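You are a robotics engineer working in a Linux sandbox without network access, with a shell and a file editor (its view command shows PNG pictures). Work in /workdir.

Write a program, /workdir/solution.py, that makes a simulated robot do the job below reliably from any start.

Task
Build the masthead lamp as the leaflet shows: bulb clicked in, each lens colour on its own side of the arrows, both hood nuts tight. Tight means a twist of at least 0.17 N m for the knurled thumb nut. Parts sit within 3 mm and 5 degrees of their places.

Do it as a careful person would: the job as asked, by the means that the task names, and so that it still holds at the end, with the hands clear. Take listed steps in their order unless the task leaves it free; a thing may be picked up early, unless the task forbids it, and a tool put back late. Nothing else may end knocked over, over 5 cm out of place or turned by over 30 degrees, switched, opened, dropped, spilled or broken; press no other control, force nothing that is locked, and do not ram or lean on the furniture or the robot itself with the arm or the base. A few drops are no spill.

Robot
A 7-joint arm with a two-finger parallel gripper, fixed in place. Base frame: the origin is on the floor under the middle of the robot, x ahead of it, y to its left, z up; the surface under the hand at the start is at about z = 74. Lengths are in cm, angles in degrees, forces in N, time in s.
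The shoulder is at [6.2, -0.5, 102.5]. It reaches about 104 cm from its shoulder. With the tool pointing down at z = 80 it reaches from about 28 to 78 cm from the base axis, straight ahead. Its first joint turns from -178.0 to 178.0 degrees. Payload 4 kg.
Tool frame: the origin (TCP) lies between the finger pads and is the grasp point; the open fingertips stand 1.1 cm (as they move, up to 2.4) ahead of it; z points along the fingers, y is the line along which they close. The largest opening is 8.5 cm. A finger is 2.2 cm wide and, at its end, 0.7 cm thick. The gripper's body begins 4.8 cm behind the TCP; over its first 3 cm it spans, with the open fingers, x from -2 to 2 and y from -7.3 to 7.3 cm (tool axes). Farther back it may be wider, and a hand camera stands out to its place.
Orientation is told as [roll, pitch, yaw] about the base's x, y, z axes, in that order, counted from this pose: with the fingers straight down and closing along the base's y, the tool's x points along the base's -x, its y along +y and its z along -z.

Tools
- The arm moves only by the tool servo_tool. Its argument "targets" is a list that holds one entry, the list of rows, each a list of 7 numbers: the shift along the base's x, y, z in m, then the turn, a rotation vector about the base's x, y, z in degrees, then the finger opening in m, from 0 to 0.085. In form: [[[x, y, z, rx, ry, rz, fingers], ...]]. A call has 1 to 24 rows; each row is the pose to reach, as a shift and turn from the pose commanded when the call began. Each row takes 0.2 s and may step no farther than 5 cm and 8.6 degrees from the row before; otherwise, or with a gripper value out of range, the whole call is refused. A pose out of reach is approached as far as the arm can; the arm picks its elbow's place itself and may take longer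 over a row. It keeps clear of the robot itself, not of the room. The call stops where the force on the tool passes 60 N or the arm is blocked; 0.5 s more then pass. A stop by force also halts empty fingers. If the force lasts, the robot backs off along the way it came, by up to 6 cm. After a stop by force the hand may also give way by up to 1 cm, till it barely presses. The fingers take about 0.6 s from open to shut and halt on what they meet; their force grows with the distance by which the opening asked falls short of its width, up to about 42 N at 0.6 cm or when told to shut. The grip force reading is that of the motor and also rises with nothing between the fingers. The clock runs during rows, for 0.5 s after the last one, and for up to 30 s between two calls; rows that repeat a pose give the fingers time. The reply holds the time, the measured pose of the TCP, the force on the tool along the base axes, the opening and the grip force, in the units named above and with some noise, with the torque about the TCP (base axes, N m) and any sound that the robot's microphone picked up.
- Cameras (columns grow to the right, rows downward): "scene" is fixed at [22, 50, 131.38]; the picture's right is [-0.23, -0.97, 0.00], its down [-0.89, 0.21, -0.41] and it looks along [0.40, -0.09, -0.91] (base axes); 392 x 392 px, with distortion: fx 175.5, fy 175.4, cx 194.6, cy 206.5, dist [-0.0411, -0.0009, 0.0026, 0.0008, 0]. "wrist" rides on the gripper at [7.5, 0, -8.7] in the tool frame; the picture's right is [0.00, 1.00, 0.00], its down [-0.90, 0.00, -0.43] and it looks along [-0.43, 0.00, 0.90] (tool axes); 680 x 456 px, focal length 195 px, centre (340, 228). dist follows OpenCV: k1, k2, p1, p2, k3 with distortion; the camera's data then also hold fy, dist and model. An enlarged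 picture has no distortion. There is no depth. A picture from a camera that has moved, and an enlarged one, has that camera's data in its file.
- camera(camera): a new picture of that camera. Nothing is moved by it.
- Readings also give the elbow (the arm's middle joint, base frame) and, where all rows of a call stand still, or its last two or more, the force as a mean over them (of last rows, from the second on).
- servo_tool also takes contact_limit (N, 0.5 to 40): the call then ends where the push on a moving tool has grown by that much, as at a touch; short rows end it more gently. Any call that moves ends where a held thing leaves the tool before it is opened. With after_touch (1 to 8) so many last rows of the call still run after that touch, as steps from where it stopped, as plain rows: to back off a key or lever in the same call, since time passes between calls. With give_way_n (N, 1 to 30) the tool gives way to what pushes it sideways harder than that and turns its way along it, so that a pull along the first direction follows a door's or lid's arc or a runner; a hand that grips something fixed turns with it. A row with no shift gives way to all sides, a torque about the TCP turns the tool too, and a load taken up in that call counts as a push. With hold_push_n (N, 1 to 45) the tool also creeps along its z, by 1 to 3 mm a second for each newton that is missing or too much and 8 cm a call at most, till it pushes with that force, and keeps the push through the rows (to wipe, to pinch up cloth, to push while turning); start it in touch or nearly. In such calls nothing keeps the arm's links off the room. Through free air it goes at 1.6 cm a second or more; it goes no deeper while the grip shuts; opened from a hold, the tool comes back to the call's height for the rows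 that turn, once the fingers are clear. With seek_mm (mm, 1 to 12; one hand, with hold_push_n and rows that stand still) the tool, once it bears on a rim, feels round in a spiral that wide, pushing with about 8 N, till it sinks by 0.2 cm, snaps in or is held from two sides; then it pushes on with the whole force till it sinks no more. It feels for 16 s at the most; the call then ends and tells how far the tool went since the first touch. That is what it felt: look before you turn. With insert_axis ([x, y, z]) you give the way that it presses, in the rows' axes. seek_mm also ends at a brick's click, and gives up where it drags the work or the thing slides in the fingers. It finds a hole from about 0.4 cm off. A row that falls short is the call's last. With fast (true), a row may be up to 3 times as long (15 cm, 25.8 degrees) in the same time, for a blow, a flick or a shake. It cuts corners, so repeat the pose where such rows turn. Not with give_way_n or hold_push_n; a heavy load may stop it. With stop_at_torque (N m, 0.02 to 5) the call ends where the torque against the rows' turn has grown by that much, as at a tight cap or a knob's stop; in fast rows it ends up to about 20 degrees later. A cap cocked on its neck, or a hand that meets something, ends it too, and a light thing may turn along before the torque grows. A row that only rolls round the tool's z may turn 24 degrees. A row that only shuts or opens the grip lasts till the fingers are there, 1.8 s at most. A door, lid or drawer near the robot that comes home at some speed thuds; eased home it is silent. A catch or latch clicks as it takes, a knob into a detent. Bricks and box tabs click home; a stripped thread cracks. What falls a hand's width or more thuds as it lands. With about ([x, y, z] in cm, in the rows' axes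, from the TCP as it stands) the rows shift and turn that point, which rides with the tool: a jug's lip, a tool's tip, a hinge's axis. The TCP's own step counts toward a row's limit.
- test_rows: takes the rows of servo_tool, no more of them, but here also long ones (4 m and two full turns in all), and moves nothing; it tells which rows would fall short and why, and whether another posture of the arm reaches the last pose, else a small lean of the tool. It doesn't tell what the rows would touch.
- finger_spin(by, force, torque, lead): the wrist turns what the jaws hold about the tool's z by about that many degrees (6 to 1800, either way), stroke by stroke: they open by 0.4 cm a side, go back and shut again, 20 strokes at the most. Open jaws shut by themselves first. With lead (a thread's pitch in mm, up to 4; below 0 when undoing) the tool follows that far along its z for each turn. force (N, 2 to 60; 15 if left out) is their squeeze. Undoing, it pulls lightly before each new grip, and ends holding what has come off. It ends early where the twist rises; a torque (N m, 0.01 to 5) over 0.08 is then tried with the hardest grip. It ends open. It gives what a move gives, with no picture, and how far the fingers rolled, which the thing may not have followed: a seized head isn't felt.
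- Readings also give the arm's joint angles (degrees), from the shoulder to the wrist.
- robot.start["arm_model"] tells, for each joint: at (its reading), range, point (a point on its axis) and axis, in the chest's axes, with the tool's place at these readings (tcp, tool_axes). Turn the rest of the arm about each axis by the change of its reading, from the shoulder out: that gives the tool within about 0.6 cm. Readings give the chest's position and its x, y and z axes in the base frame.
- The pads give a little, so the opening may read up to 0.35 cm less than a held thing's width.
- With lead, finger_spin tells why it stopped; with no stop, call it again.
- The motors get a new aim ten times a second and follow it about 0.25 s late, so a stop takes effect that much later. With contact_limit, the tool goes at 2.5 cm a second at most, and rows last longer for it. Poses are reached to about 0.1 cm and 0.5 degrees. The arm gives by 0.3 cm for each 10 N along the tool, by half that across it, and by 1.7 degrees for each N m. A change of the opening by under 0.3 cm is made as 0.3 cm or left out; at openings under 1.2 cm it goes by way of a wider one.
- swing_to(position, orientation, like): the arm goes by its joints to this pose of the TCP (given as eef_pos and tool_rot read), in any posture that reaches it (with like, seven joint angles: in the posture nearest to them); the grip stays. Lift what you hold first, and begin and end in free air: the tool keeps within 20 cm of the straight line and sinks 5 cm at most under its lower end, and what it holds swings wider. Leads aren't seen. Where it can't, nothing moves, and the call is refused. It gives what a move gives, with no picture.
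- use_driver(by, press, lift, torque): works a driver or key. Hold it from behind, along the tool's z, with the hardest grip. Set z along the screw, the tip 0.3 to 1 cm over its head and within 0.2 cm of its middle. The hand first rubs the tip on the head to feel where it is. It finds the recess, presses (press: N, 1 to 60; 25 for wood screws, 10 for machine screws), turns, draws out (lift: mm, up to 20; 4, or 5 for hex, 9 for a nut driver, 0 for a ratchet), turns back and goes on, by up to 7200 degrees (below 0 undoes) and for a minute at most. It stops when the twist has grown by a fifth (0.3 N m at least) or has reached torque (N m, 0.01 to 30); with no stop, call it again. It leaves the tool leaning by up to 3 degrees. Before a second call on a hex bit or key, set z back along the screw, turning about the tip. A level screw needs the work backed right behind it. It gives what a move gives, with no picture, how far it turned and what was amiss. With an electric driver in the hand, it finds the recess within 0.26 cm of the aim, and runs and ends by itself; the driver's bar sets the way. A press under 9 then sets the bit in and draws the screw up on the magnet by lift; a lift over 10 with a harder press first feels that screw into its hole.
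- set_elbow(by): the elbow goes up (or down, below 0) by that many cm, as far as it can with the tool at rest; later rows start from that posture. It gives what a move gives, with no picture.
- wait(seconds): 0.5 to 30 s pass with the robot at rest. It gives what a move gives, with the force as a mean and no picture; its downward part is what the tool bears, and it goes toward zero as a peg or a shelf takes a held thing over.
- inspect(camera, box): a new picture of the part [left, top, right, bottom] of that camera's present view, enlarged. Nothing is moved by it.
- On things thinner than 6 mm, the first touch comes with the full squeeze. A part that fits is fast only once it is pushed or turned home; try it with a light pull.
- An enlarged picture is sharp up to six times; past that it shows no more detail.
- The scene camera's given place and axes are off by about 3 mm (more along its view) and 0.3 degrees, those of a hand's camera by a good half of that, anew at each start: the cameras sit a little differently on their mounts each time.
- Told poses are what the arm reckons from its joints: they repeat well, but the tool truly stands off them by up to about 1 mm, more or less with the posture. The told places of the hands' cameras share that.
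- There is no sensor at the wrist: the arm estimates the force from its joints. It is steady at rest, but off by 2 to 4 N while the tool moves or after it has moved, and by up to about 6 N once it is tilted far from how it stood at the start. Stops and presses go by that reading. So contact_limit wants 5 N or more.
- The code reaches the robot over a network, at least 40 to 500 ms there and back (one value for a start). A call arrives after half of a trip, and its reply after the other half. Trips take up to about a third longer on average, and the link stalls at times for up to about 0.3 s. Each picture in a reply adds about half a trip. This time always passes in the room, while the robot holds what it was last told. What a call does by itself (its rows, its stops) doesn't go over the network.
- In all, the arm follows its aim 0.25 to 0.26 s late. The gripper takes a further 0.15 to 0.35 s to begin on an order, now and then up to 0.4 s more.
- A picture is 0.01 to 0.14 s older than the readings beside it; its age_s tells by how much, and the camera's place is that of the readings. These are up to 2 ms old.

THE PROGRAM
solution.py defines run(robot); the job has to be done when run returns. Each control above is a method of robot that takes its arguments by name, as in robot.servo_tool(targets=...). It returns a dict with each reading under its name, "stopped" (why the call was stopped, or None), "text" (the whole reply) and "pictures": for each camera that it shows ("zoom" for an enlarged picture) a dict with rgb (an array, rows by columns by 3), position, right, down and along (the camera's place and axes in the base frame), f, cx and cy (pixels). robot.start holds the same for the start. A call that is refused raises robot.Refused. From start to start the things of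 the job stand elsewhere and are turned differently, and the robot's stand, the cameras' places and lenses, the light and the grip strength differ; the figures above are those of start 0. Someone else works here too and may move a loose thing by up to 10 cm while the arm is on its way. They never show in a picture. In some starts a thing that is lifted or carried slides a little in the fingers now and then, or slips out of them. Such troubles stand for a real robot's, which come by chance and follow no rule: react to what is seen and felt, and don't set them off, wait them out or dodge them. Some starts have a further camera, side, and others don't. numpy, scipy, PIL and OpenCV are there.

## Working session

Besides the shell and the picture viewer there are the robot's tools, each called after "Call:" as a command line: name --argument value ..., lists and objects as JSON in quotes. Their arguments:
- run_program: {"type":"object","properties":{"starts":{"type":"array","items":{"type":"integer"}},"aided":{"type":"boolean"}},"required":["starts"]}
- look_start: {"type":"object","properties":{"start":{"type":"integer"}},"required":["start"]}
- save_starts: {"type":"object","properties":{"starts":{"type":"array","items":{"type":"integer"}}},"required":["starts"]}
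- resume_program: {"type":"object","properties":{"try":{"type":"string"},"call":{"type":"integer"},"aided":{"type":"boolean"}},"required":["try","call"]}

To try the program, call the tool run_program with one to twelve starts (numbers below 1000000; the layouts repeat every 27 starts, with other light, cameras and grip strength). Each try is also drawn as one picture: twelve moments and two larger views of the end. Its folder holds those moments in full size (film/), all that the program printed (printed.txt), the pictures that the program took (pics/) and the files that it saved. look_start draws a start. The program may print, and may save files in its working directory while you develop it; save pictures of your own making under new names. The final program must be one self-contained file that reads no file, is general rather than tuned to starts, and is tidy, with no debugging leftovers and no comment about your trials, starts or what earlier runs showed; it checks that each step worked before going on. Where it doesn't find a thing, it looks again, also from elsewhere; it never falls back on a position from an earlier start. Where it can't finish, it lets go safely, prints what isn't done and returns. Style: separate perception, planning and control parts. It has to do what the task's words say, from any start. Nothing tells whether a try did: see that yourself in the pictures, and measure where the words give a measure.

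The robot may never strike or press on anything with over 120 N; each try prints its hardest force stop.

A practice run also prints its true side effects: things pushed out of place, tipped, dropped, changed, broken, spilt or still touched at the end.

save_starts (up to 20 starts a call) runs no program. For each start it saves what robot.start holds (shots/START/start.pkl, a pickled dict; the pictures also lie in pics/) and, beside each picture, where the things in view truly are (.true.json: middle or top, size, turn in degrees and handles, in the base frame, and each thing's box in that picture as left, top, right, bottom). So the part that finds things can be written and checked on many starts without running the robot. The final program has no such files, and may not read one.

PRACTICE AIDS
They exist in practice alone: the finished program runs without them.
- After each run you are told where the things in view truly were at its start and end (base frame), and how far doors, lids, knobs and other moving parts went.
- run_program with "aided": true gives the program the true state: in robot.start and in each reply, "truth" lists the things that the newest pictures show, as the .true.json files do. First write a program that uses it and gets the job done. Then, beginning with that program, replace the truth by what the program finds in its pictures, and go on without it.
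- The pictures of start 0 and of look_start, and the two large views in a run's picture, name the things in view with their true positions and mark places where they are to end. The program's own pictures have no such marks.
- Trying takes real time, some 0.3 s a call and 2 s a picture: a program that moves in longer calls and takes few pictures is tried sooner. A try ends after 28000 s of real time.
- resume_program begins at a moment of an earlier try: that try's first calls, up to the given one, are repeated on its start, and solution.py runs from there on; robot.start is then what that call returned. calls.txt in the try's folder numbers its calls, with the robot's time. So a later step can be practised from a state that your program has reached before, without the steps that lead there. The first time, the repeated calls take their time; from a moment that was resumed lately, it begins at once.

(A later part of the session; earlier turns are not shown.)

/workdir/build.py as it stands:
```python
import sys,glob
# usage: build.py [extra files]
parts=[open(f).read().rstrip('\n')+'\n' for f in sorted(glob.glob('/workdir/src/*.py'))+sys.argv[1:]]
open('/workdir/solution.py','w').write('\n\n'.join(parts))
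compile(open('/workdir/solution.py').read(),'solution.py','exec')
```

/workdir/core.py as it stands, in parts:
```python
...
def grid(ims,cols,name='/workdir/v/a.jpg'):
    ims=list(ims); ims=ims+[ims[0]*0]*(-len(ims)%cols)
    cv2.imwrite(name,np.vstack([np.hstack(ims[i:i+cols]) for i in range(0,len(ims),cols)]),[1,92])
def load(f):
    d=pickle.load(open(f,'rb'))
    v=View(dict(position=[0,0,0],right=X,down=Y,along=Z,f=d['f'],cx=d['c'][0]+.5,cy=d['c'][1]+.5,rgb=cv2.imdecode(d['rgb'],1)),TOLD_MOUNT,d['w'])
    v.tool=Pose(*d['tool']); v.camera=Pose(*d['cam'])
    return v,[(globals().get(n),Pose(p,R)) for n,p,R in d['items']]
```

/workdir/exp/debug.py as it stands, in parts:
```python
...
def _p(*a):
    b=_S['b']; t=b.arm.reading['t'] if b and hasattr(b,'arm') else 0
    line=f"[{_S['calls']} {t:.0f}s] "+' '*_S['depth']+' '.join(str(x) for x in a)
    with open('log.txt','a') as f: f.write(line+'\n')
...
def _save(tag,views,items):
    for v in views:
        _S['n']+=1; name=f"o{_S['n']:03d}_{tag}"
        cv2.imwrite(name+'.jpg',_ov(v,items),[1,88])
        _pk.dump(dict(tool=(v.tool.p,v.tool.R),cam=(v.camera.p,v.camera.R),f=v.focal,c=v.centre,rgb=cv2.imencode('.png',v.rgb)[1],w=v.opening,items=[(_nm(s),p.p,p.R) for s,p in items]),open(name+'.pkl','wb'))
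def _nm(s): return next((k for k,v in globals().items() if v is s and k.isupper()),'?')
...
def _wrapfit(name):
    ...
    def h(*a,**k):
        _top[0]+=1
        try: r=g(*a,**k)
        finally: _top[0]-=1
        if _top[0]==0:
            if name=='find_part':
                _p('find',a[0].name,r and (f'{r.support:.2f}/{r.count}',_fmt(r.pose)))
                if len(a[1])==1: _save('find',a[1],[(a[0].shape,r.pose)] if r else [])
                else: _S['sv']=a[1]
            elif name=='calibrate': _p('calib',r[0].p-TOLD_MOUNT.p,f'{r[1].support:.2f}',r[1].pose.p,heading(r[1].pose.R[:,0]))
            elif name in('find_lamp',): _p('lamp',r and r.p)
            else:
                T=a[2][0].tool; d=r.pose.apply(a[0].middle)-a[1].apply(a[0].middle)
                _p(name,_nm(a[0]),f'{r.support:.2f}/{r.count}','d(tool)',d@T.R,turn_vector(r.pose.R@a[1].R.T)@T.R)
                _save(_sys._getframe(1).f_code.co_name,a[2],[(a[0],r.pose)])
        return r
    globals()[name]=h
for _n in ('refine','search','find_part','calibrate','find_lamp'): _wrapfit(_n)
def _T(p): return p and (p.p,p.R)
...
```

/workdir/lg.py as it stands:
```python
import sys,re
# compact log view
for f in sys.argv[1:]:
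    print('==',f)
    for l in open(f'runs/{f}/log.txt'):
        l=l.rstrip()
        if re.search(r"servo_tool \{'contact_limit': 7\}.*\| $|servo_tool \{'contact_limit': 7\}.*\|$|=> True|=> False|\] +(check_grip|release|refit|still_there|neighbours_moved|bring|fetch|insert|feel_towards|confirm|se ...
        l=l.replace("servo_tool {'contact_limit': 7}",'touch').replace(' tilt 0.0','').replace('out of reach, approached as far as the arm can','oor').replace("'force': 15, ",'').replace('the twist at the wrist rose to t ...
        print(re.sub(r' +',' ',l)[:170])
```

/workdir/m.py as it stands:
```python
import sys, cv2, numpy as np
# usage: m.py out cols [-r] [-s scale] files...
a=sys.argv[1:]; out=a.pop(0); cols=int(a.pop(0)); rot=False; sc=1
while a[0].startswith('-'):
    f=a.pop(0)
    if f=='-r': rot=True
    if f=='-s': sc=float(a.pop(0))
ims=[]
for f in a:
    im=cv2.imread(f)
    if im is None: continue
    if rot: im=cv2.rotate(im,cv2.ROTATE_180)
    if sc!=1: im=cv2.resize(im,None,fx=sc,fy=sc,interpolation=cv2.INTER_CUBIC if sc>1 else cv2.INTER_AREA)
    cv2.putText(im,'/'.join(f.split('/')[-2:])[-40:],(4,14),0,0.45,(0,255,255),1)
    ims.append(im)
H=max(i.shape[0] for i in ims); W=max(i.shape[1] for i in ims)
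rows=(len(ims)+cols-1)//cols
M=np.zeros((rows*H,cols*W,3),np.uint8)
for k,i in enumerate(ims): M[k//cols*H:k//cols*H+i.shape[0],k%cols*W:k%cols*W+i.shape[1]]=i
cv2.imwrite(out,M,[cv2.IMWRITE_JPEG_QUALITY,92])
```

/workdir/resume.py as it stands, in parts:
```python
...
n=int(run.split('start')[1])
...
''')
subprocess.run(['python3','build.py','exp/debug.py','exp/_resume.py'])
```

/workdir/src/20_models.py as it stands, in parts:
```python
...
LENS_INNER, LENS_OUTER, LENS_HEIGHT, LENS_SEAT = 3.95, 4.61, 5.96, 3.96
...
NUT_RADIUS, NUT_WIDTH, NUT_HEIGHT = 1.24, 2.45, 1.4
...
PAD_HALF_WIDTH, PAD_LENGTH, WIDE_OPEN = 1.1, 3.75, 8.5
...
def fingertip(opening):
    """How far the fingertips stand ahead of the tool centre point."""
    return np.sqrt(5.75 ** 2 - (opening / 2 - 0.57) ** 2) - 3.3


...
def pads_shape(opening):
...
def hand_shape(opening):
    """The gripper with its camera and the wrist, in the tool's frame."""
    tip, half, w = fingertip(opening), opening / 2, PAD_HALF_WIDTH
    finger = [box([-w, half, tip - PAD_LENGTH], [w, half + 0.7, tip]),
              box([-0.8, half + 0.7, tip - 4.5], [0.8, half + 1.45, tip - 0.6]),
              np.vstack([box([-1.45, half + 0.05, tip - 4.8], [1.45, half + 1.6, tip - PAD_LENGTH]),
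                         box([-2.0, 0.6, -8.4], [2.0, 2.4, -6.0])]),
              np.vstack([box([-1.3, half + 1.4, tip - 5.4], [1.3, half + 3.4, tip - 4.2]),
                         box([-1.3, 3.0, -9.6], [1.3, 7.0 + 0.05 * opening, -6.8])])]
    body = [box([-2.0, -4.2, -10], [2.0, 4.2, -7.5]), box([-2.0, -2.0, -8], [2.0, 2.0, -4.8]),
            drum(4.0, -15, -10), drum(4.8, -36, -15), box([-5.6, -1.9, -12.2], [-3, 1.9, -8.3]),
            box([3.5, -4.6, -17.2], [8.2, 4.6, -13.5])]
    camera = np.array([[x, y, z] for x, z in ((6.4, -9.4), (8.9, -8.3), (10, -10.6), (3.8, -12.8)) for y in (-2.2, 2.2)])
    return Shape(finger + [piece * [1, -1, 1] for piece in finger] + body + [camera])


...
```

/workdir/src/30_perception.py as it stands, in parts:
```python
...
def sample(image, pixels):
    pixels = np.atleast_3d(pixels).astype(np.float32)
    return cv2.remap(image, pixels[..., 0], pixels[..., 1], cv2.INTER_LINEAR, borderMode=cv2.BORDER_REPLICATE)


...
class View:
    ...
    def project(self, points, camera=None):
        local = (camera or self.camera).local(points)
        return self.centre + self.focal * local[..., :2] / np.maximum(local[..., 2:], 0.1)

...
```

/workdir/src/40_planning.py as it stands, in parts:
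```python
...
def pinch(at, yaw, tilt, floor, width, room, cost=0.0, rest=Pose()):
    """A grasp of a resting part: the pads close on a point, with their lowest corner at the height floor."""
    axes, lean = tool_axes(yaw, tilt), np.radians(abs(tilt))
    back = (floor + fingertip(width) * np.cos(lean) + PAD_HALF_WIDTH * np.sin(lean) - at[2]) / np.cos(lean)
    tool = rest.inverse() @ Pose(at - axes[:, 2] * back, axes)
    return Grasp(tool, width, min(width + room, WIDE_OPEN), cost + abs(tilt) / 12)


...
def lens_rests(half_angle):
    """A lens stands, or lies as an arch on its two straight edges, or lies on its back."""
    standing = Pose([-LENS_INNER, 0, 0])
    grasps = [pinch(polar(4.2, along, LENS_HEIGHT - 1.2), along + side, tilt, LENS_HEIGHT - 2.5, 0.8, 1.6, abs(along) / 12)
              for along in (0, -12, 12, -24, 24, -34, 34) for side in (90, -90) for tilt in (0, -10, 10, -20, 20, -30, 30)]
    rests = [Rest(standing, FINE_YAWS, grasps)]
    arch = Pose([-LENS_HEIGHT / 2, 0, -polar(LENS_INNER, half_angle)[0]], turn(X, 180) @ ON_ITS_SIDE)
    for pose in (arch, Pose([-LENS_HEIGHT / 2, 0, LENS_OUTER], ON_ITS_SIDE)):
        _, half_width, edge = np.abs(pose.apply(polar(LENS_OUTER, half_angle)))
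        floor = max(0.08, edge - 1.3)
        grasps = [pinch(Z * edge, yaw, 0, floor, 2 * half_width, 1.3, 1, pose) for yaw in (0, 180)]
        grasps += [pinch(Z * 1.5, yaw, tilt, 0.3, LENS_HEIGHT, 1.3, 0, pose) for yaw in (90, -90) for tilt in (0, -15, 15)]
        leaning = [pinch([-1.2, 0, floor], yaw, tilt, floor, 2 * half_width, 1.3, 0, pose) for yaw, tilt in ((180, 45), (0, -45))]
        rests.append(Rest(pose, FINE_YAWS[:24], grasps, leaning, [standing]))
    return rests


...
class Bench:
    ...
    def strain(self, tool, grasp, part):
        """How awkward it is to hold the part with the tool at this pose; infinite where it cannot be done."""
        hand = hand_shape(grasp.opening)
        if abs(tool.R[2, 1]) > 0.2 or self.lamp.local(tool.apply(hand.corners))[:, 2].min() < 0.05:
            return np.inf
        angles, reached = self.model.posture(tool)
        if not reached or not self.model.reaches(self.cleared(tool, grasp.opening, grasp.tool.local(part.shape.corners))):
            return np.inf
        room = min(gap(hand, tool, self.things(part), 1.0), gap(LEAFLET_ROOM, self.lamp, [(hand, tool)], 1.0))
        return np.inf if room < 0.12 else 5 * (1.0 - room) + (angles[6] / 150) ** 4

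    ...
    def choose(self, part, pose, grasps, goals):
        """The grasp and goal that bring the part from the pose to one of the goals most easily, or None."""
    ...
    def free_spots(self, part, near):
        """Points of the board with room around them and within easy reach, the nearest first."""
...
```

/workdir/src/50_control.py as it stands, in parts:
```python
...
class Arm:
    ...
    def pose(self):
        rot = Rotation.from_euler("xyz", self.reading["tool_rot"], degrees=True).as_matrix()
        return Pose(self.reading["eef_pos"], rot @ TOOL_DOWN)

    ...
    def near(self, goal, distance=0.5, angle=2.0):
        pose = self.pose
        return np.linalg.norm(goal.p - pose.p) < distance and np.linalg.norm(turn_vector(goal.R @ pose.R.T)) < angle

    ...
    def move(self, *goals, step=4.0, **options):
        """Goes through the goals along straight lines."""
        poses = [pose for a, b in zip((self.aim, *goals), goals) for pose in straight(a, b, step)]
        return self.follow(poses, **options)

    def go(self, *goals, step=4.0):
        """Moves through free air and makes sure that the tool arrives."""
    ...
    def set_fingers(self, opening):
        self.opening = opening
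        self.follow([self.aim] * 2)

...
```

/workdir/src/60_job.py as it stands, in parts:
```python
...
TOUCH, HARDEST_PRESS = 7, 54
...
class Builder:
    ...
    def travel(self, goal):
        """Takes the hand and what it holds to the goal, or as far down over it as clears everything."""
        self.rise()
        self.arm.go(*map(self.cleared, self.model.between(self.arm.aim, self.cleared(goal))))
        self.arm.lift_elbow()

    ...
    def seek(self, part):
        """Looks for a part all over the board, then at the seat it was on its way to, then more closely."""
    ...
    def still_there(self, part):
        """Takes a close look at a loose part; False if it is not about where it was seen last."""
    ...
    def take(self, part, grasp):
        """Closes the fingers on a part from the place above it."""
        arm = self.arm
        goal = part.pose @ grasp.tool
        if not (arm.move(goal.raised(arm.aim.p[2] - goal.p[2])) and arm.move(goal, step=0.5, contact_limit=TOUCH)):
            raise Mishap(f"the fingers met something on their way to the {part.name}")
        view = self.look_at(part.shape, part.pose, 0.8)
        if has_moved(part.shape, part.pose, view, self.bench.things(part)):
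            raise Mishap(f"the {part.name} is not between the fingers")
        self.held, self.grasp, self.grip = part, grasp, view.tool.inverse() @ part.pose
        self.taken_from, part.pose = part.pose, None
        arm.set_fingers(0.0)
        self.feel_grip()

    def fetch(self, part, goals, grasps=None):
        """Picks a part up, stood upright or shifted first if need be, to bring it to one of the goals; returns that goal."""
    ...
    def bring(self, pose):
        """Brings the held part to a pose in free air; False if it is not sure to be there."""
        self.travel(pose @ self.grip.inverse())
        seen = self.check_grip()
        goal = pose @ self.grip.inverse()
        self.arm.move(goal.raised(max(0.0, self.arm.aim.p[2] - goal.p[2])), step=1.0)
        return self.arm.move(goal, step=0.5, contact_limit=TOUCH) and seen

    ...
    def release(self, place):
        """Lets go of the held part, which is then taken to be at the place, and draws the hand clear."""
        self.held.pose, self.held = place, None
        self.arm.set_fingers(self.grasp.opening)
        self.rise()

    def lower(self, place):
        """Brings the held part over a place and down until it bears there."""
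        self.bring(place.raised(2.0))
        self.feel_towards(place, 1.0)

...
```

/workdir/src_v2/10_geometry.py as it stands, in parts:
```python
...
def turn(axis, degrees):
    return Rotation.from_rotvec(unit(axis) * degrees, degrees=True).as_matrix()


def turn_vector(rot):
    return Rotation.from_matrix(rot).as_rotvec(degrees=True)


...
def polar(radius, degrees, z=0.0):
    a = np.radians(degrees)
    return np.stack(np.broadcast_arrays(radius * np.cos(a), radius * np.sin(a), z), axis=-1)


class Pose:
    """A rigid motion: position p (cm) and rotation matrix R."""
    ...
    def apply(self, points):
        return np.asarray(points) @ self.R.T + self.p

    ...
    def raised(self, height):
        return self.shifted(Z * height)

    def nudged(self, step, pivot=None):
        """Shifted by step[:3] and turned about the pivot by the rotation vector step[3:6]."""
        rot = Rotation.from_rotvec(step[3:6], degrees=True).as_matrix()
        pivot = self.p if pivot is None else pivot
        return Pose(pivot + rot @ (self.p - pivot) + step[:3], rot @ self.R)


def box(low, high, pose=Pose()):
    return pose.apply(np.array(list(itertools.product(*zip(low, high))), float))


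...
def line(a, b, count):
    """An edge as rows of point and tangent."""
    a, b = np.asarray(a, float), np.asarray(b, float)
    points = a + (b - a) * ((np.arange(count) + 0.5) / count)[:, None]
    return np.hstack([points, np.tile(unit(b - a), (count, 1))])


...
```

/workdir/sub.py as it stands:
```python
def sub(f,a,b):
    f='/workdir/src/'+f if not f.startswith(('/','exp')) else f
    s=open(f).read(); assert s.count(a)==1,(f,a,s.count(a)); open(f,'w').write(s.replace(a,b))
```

View /workdir/v/a.jpg

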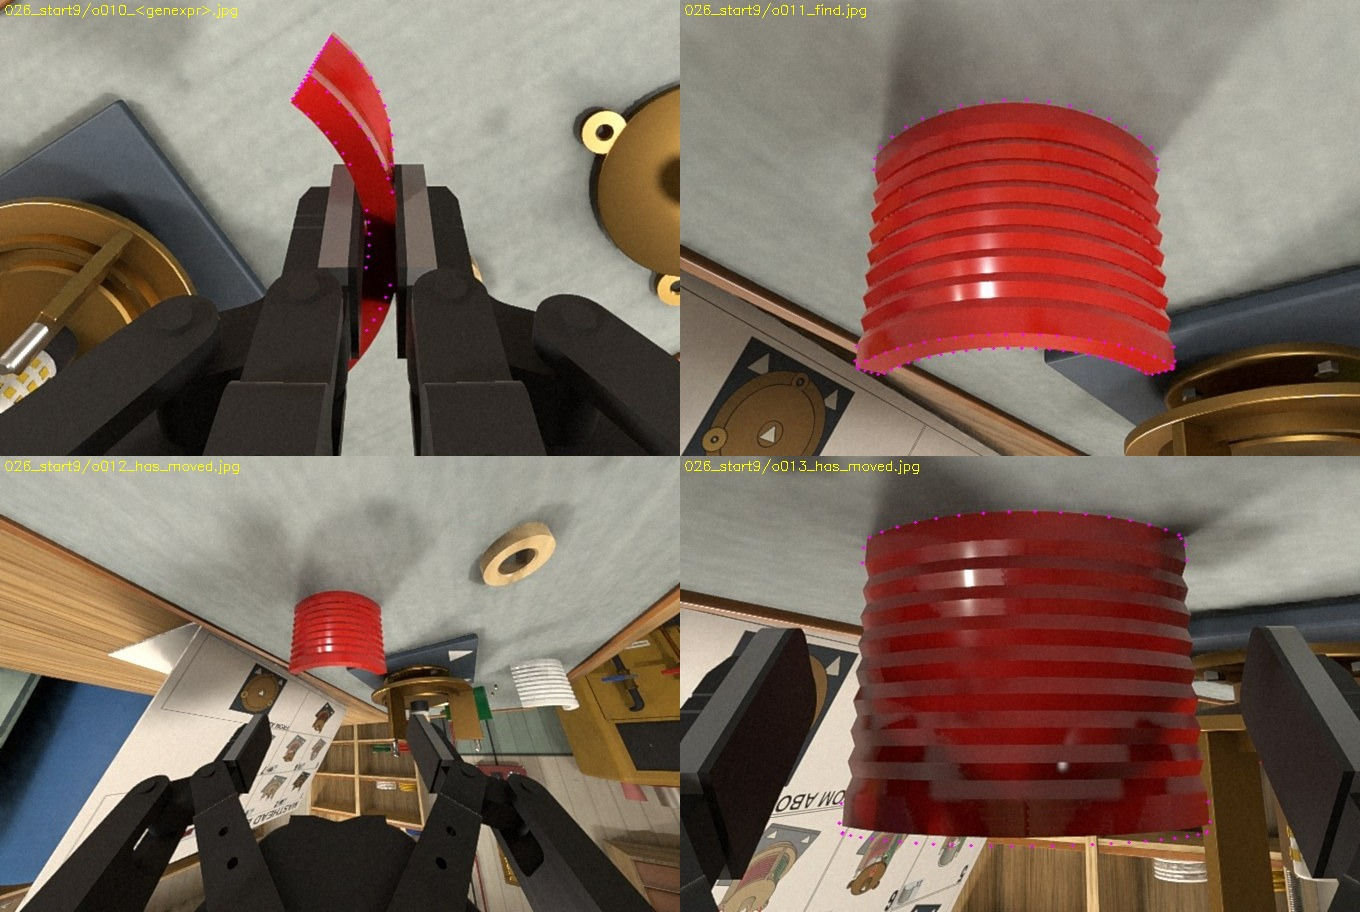

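```bash
cd /workdir && tail -3 runs/026_start9/calls.txt; cp runs/025_start9/state075.pkl runs/026_start9/state099.pkl && python3 - <<'EOF'
from sub import sub
sub('exp/debug.py',"""                _p(name,_nm(a[0]),f'{r.support:.2f}/{r.count}','d(tool)',d@T.R,turn_vector(r.pose.R@a[1].R.T)@T.R)
                _save(_sys._getframe(1).f_code.co_name,a[2],[(a[0],r.pose)])""","""                _p(name,_nm(a[0]),f'{r.support:.2f}/{r.count}','d(tool)',d@T.R,turn_vector(r.pose.R@a[1].R.T)@T.R)
                _save(_sys._getframe(1).f_code.co_name.strip('<>'),a[2],[(a[0],r.pose)])""")
sub('exp/debug.py',"""            elif name in('find_lamp',)""","""            elif name=='find_in_fingers':
                T=a[2].tool; P=T@a[1]; d=r.pose.apply(a[0].middle)-P.apply(a[0].middle)
                _p('fingers',_nm(a[0]),f'{r.support:.2f}/{r.count}','d(tool)',d@T.R,turn_vector(r.pose.R@P.R.T)@T.R); _save(name,[a[2]],[(a[0],r.pose),(a[0],P)][:1])
            elif name in('find_lamp',)""")
sub('exp/debug.py',"""'calibrate','find_lamp'): _wrapfit""","""'calibrate','find_lamp','find_in_fingers'): _wrapfit""")
EOF
python3 resume.py 026_start9 99 'b.arm.aim=b.arm.pose; b.arm.opening=8.5; b.red.pose=None; b.arm.set_fingers(8.5)
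b.persist=lambda a: b.attempt(a)
onward(3,1)'
```

```text
97 185.6 s servo_tool
98 185.8 s inspect
99 188.4 s servo_tool
```

Call:
resume_program --try "026_start9" --call 99

```text
start 9: the program ran to its end; ended at 311 s after 47 calls; force stops 0; side effects: none; picture: runs/027_start9/film.png
truly, at the start (base frame, cm): red sector lens middle [76.5, 10.9, 78.2], turned -76.0 degrees; green sector lens middle [35.2, 39.5, 78.2], turned 118.0 degrees; white sector lens middle [33.2, 27.9, 78.2], turned -89.0 degrees; lamp hood middle [60.6, 5.8, 76.8], turned -81.0 degrees; masthead bulb middle [57.9, 25.0, 76.2], turned -122.0 degrees; knurled thumb nut middle [24.7, 56.0, 75.9], turned 99.0 degrees; knurled thumb nut middle [34.7, 45.6, 75.9], turned -130.0 degrees; masthead lamp base middle [48.4, 34.3, 81.1], turned -45.0 degrees; lamp work board middle [46.3, 32.2, 75.1], turned -45.0 degrees
truly, at the end (base frame, cm): red sector lens middle [49.1, 30.8, 82.2], turned -78.0 degrees; green sector lens middle [35.2, 39.5, 78.2], turned 118.0 degrees; white sector lens middle [33.2, 27.9, 78.2], turned -89.0 degrees; lamp hood middle [60.6, 5.8, 76.8], turned -81.0 degrees; masthead bulb middle [48.4, 34.3, 82.2], turned -120.0 degrees; knurled thumb nut middle [24.7, 56.0, 75.9], turned 99.0 degrees; knurled thumb nut middle [34.7, 45.6, 75.9], turned -130.0 degrees; masthead lamp base middle [48.4, 34.3, 81.1], turned -45.0 degrees; lamp work board middle [46.3, 32.2, 75.1], turned -45.0 degrees; masthead lamp leaflet middle [70.3, 52.3, 87.3], turned -54.0 degrees
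undone []
```

```bash
cd /workdir && python3 lg.py 027_start9 | cut -c1-150; python3 m.py v/a.jpg 3 -s 0.7 $(ls runs/027_start9/o*.jpg | sed -n 3,14p | grep -v has_moved)
```

```text
== 027_start9
[100 189s] fit_lens red lens 56.25
[100 189s] seek red lens
[100 189s] survey
[108 203s] find hood ('0.78/397', 'P([10.95 29.27 0. ] -36.1)')
[108 203s] find red lens ('0.76/155', 'P([-5.85 11.84 -2.48] 59.6 tilt 90.0)')
[108 203s] find green lens ('0.81/217', 'P([ 6.82 -9.63 0. ] -107.9)')
[108 203s] find white lens ('0.79/317', 'P([13.1 -8.48 0. ] 45.3)')
[108 203s] find nut ('0.79/233', 'P([ 1.69 -17.7 0. ] 7.8)')
[108 203s] find nut ('0.76/231', 'P([ 1.42 -32.04 0. ] -3.6)')
[108 203s] choose -> ['G(tilt 45 cost 3.8 op 8.5)', 'P([-2.82 16.99 0. ] 14.8)'] 0.4s
[110 231s] > set_elbow {'by': 15} at [-3.96 15. 14.6 ] F [1.6, 0.2, 2.2] w 8.53 | oor: row 1
[111 233s] find red lens ('0.89/54', 'P([-5.85 11.96 -2.48] 60.0 tilt 90.0)')
[111 233s] take red lens G(tilt 45 cost 3.8 op 8.5)
[115 244s] refine SIDE_LENS 0.88/51 d(tool) [ 0.04 -0. 0.04] [-0.07 0. 0.07]
[116 246s] lower P([-2.82 16.99 0. ] 14.8)
[121 262s] fingers SIDE_LENS 0.90/50 d(tool) [0.04 0.01 0.1 ] [-0.03 -0.58 0.02]
[124 268s] > touch at [ 1.58 18.11 3.69] F [2.2, -1.3, 3.8] w 7.24 | stopped in row 11: touch
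[124 271s] => -0.10
[126 275s] choose -> ['G(tilt 0 cost 0.0 op 2.4)', 'P([0. 0. 3.96] 56.3)'] 0.2s
[128 280s] find red lens ('0.86/88', 'P([-2.85 17.01 0. ] 14.7)')
[129 280s] refine HOOD 0.74/195 d(tool) [ 0.03 -0.05 0. ] [-0. -0. 0.]
[129 280s] take red lens G(tilt 0 cost 0.0 op 2.4)
[132 286s] refine SIDE_LENS 0.87/81 d(tool) [ 0.03 -0.02 -0. ] [-0. -0. -0.]
[136 294s] fingers SIDE_LENS 0.79/61 d(tool) [ 0.02 -0.06 0.01] [-0.05 -0.09 0.17]
[139 297s] refine LAMP 0.77/295 d(tool) [-0.01 -0.02 -0.01] [-0. 0. -0.05]
[140 302s] => -0.11
[141 304s] => -0.09
[142 304s] > touch at [2.35 3.44 9.88] F [-0.2, 1.1, 3.5] w 0.8 | stopped in row 4: touch
[142 305s] => 0.00
[145 309s] search SIDE_LENS 0.84/85 d(tool) [ 0.04 0.05 -0.1 ] [-1.14 -0.07 -0.4 ]
[145 309s] => P([0.05 0.09 3.99] 56.7 tilt 1.1)
[145 309s] withdraw
```

View /workdir/v/a.jpg

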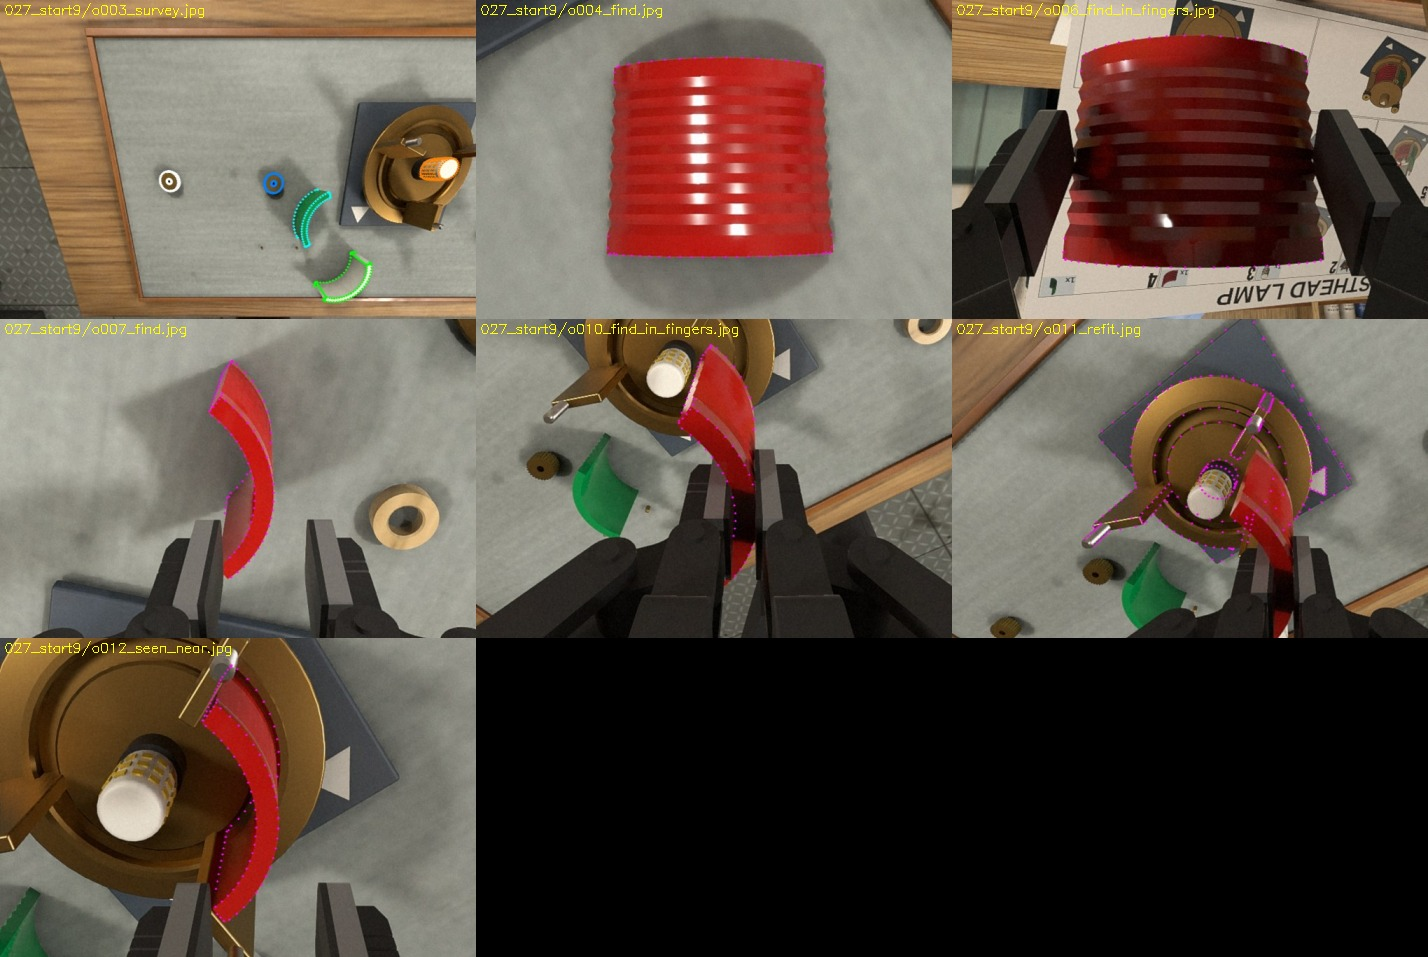

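```bash
cd /workdir && cat > t17.py <<'EOF'
from core import *
ims=[]
for f in ['runs/027_start9/o004_find.pkl','runs/027_start9/o006_find_in_fingers.pkl']:
    v,[(s,p)]=load(f)
    for side in (1,-1):
        zs=np.arange(-0.5,6.5,0.0075); us=np.arange(-0.9,0.5,0.0075)
        e=polar(LENS_OUTER,side*51.2)
        P=np.stack(np.broadcast_arrays(e[0],e[1]+side*us[:,None],zs[None,:]),-1)
        im=sample(v.rgb,v.project(p.apply(P)))[:,:,::-1].copy()
        for z in (0,LENS_HEIGHT): cv2.line(im,(int((z+.5)/.0075),150),(int((z+.5)/.0075),186),(255,255,0),1)
        ims.append(im)
grid(ims,1)
EOF
python3 t17.py
```

```text
(no output)
```

View /workdir/v/a.jpg

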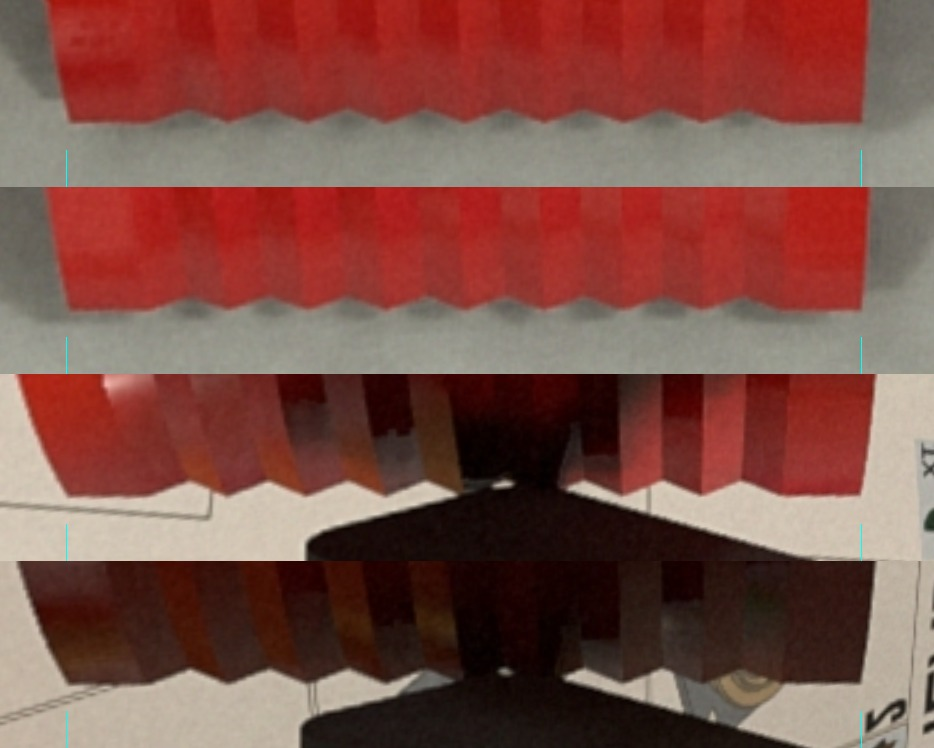

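```bash
cd /workdir && python3 - <<'EOF'
from sub import sub
sub('60_job.py','''        if not (arm.move(goal.raised(arm.aim.p[2] - goal.p[2])) and arm.move(goal, step=0.5, contact_limit=TOUCH)):
            raise''','''        arm.go(goal.raised(arm.aim.p[2] - goal.p[2]))
        if not arm.move(goal, step=0.5, contact_limit=TOUCH) and not arm.near(goal, 0.25):
            raise''')
sub('40_planning.py','floor = max(0.08, edge - 1.3)','floor = max(0.0, edge - 1.3)')
sub('20_models.py','''    finger = [box([-w, half, tip - PAD_LENGTH], [w, half + 0.7, tip]),
''','''    finger = [pads_shape(opening).pieces[0],
''')
sub('20_models.py','''    tip, half, w = fingertip(opening), opening / 2, PAD_HALF_WIDTH
''','''    tip, half = fingertip(opening), opening / 2
''')
sub('40_planning.py','.min() < 0.05:','.min() < 0.03:')
EOF
cat > exp/topple.txt <<'EOF'
def topple(part,sign):
    spots=b.bench.free_spots(part,part.pose.apply(part.shape.middle))[:3]
    gs=[g for g in part.rests[0].grasps if g.cost<0.1]
    goals=[Pose(s+Z*1.6,turn(Z,y)@turn(Y,0))@part.rests[0].pose for s in spots for y in range(10,360,30)]
    g=b.fetch(part,goals,gs); b.bring(g)
    a=b.arm; piv=g.apply([4.0,0,0])
    a.go(a.aim.nudged(np.r_[0,0,0,g.R[:,1]*35*sign],piv)); a.set_fingers(8.5); b.release(None)
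    b.seek(part)
def lay(part,k):
    rest=part.rests[k]
    spots=b.bench.free_spots(part,part.pose.apply(part.shape.middle))[:3]
    goals=[Pose(s,turn(Z,y))@rest.pose for s in spots for y in range(10,360,30)]
    g=b.fetch(part,goals,rest.leaning); b.lower(g); b.release(g)
def invert(n):
    lay(n,1); b.still_there(n)
    s=b.bench.free_spots(n,n.pose.p)[0]; rest=n.rests[1]
    gs=[pinch([-0.8,0,NUT_RADIUS],yaw,tilt,0.1,NUT_WIDTH,1.4,0,rest.pose) for yaw,tilt in ((0,45),(180,-45))]
    plan=b.bench.choose(n,n.pose,gs,[Pose(s,turn(Z,y))@n.rests[2].pose for y in range(0,360,30)])
    print('invert',plan is not None)
    if plan:
        b.arm.opening=plan[0].opening; b.travel(n.pose@plan[0].tool); b.take(n,plan[0]); b.lower(plan[1]); b.release(plan[1])
EOF
python3 resume.py 025_start9 75 "$(cat exp/topple.txt)
topple(b.red,1); topple(b.green,1); topple(b.white,-1); lay(b.nuts[0],1); invert(b.nuts[1]); b.seek(b.red)
onward(3)"
```

```text
(no output)
```

Call:
resume_program --try "025_start9" --call 75

```text
start 9: the program ran to its end; ended at 397 s after 93 calls; force stops 0; side effects: none; picture: runs/028_start9/film.png
truly, at the start (base frame, cm): red sector lens middle [76.5, 10.9, 78.2], turned -76.0 degrees; green sector lens middle [35.2, 39.5, 78.2], turned 118.0 degrees; white sector lens middle [33.2, 27.9, 78.2], turned -89.0 degrees; lamp hood middle [60.6, 5.8, 76.8], turned -81.0 degrees; masthead bulb middle [57.9, 25.0, 76.2], turned -122.0 degrees; knurled thumb nut middle [24.7, 56.0, 75.9], turned 99.0 degrees; knurled thumb nut middle [34.7, 45.6, 75.9], turned -130.0 degrees; masthead lamp base middle [48.4, 34.3, 81.1], turned -45.0 degrees; lamp work board middle [46.3, 32.2, 75.1], turned -45.0 degrees
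truly, at the end (base frame, cm): red sector lens middle [61.7, 16.5, 76.2], turned -146.0 degrees; green sector lens middle [18.3, 48.2, 76.2], turned -146.0 degrees; white sector lens middle [32.0, 55.8, 76.6], turned 34.0 degrees; lamp hood middle [60.6, 5.8, 76.8], turned -81.0 degrees; masthead bulb middle [48.4, 34.3, 82.2], turned -120.0 degrees; knurled thumb nut middle [24.7, 56.0, 75.9], turned 99.0 degrees; knurled thumb nut middle [34.7, 45.6, 75.9], turned -134.0 degrees; masthead lamp base middle [48.4, 34.3, 81.1], turned -45.0 degrees; lamp work board middle [46.3, 32.2, 75.1], turned -45.0 degrees; masthead lamp leaflet middle [70.3, 52.3, 87.3], turned -54.0 degrees
168 Not done: the part slipped out of the fingers
```

```bash
cd /workdir && python3 lg.py 028_start9 | cut -c1-170 | tail -22; python3 m.py v/a.jpg 3 -s 0.7 $(ls runs/028_start9/o*survey.jpg | tail -3) $(ls runs/028_start9/o*.jpg | tail -3)
```

```text
[140 311s] take white lens G(tilt 0 cost 0.0 op 2.4)
[143 319s] refine STERN_LENS 0.87/65 d(tool) [ 0.03 -0.02 -0. ] [-0. 0. -0.04]
[147 328s] fingers STERN_LENS 0.80/61 d(tool) [0.04 0.05 0.01] [ 0.22 -0.16 0.54]
[153 339s] seek white lens
[153 339s] survey
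[160 351s] find hood ('0.79/397', 'P([10.95 29.26 0. ] -36.0)')
[160 351s] find red lens ('0.76/210', 'P([ 1.33 19.62 4.61] 50.8 tilt 90.0)')
[160 351s] find green lens ('0.77/224', 'P([ 12.35 -33.93 4.61] 106.8 tilt 90.0)')
[160 351s] find white lens ('0.86/162', 'P([ -2.26 -29.46 -1.81] 115.8 tilt 90.0)')
[160 351s] find nut ('0.81/234', 'P([ 1.69 -17.69 0. ] -4.7)')
[160 351s] find nut ('0.77/231', 'P([ 1.43 -32.06 0. ] -2.8)')
[160 351s] choose -> None 0.0s
[160 351s] detour -> ['G(tilt 0 cost 0.0 op 3.9)', 'P([ 4. -18. 0.] -94.7)'] 0.5s
[162 385s] find nut ('0.83/115', 'P([ 1.61 -17.69 0. ] -3.9)')
[163 385s] refine SIDE_LENS 0.78/109 d(tool) [ 0.1 0.02 -0. ] [0. 0. 0.1]
[163 385s] refine STERN_LENS 0.62/80 d(tool) [ 0.14 0.02 -0. ] [-0. -0. -0.01]
[163 385s] refine NUT 0.69/115 d(tool) [ 0.11 0.06 -0. ] [-0. -0. -0.]
[163 385s] take nut G(tilt 0 cost 0.0 op 3.9)
[166 393s] refine NUT 0.85/115 d(tool) [ 0.06 -0.03 -0. ] [ 0. -0. 0.]
[167 395s] lower P([ 4. -18. 0.] -94.7)
[168 395s] > servo_tool {} at [ 1.57 -17.75 7.33] F [0.4, 1.1, 0.1] w 0.0 | stopped in row 6: the held thing left the tool; the commanded pose is now the measured one
[168 397s] MISHAP the part slipped out of the fingers
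```

View /workdir/v/a.jpg

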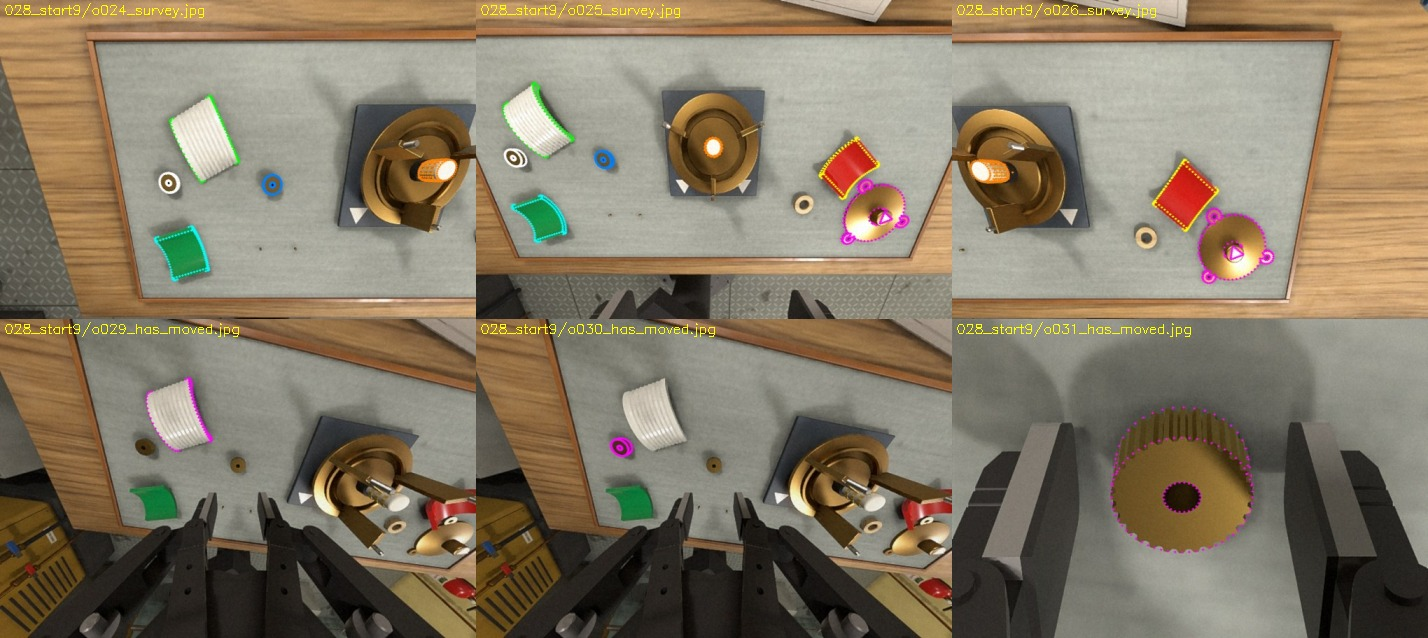

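```bash
cd /workdir && cp runs/028_start9/state153.pkl runs/028_start9/state168.pkl && python3 resume.py 028_start9 168 "$(cat exp/topple.txt)
b.arm.aim=b.arm.pose; b.arm.set_fingers(3.0); b.seek(b.red)
for n in b.nuts: n.pose=Pose(n.pose.p,turn(Z,b.model.outward(n.pose.p)+90))
b.attempt(lambda: lay(b.nuts[0],1)); b.attempt(lambda: invert(b.nuts[1])); b.seek(b.red)
onward(3)"
```

```text
(no output)
```

Call:
resume_program --try "028_start9" --call 168

```text
start 9: the program ran to its end; ended at 1465 s after 371 calls; force stops 0; side effects: none; picture: runs/029_start9/film.png
truly, at the start (base frame, cm): red sector lens middle [76.5, 10.9, 78.2], turned -76.0 degrees; green sector lens middle [35.2, 39.5, 78.2], turned 118.0 degrees; white sector lens middle [33.2, 27.9, 78.2], turned -89.0 degrees; lamp hood middle [60.6, 5.8, 76.8], turned -81.0 degrees; masthead bulb middle [57.9, 25.0, 76.2], turned -122.0 degrees; knurled thumb nut middle [24.7, 56.0, 75.9], turned 99.0 degrees; knurled thumb nut middle [34.7, 45.6, 75.9], turned -130.0 degrees; masthead lamp base middle [48.4, 34.3, 81.1], turned -45.0 degrees; lamp work board middle [46.3, 32.2, 75.1], turned -45.0 degrees
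truly, at the end (base frame, cm): green sector lens middle [45.0, 35.0, 82.2], turned 169.0 degrees; white sector lens middle [50.7, 36.5, 82.2], turned 45.0 degrees; lamp hood middle [47.8, 33.7, 86.8], turned -45.0 degrees; knurled thumb nut middle [53.8, 32.1, 86.4], turned 132.0 degrees; knurled thumb nut middle [39.1, 46.4, 76.4], turned 60.0 degrees; masthead lamp base middle [48.4, 34.3, 81.1], turned -45.0 degrees; lamp work board middle [46.3, 32.2, 75.1], turned -45.0 degrees; masthead lamp leaflet middle [70.3, 52.3, 87.3], turned -54.0 degrees
invert False
320 Trouble: the part slipped out of the fingers.
354 Trouble: the fingers do not hold the white lens.
425 Trouble: the part slipped out of the fingers.
488 Trouble: the part slipped out of the fingers.
505 Trouble: the fingers do not hold the nut.
534 Trouble: there is no way to take the nut.
535 Trouble: there is no way to take the nut.
536 Trouble: there is no way to take the nut.
537 Trouble: there is no way to take the nut.
undone ['start the right nut', 'tighten the right nut']
```

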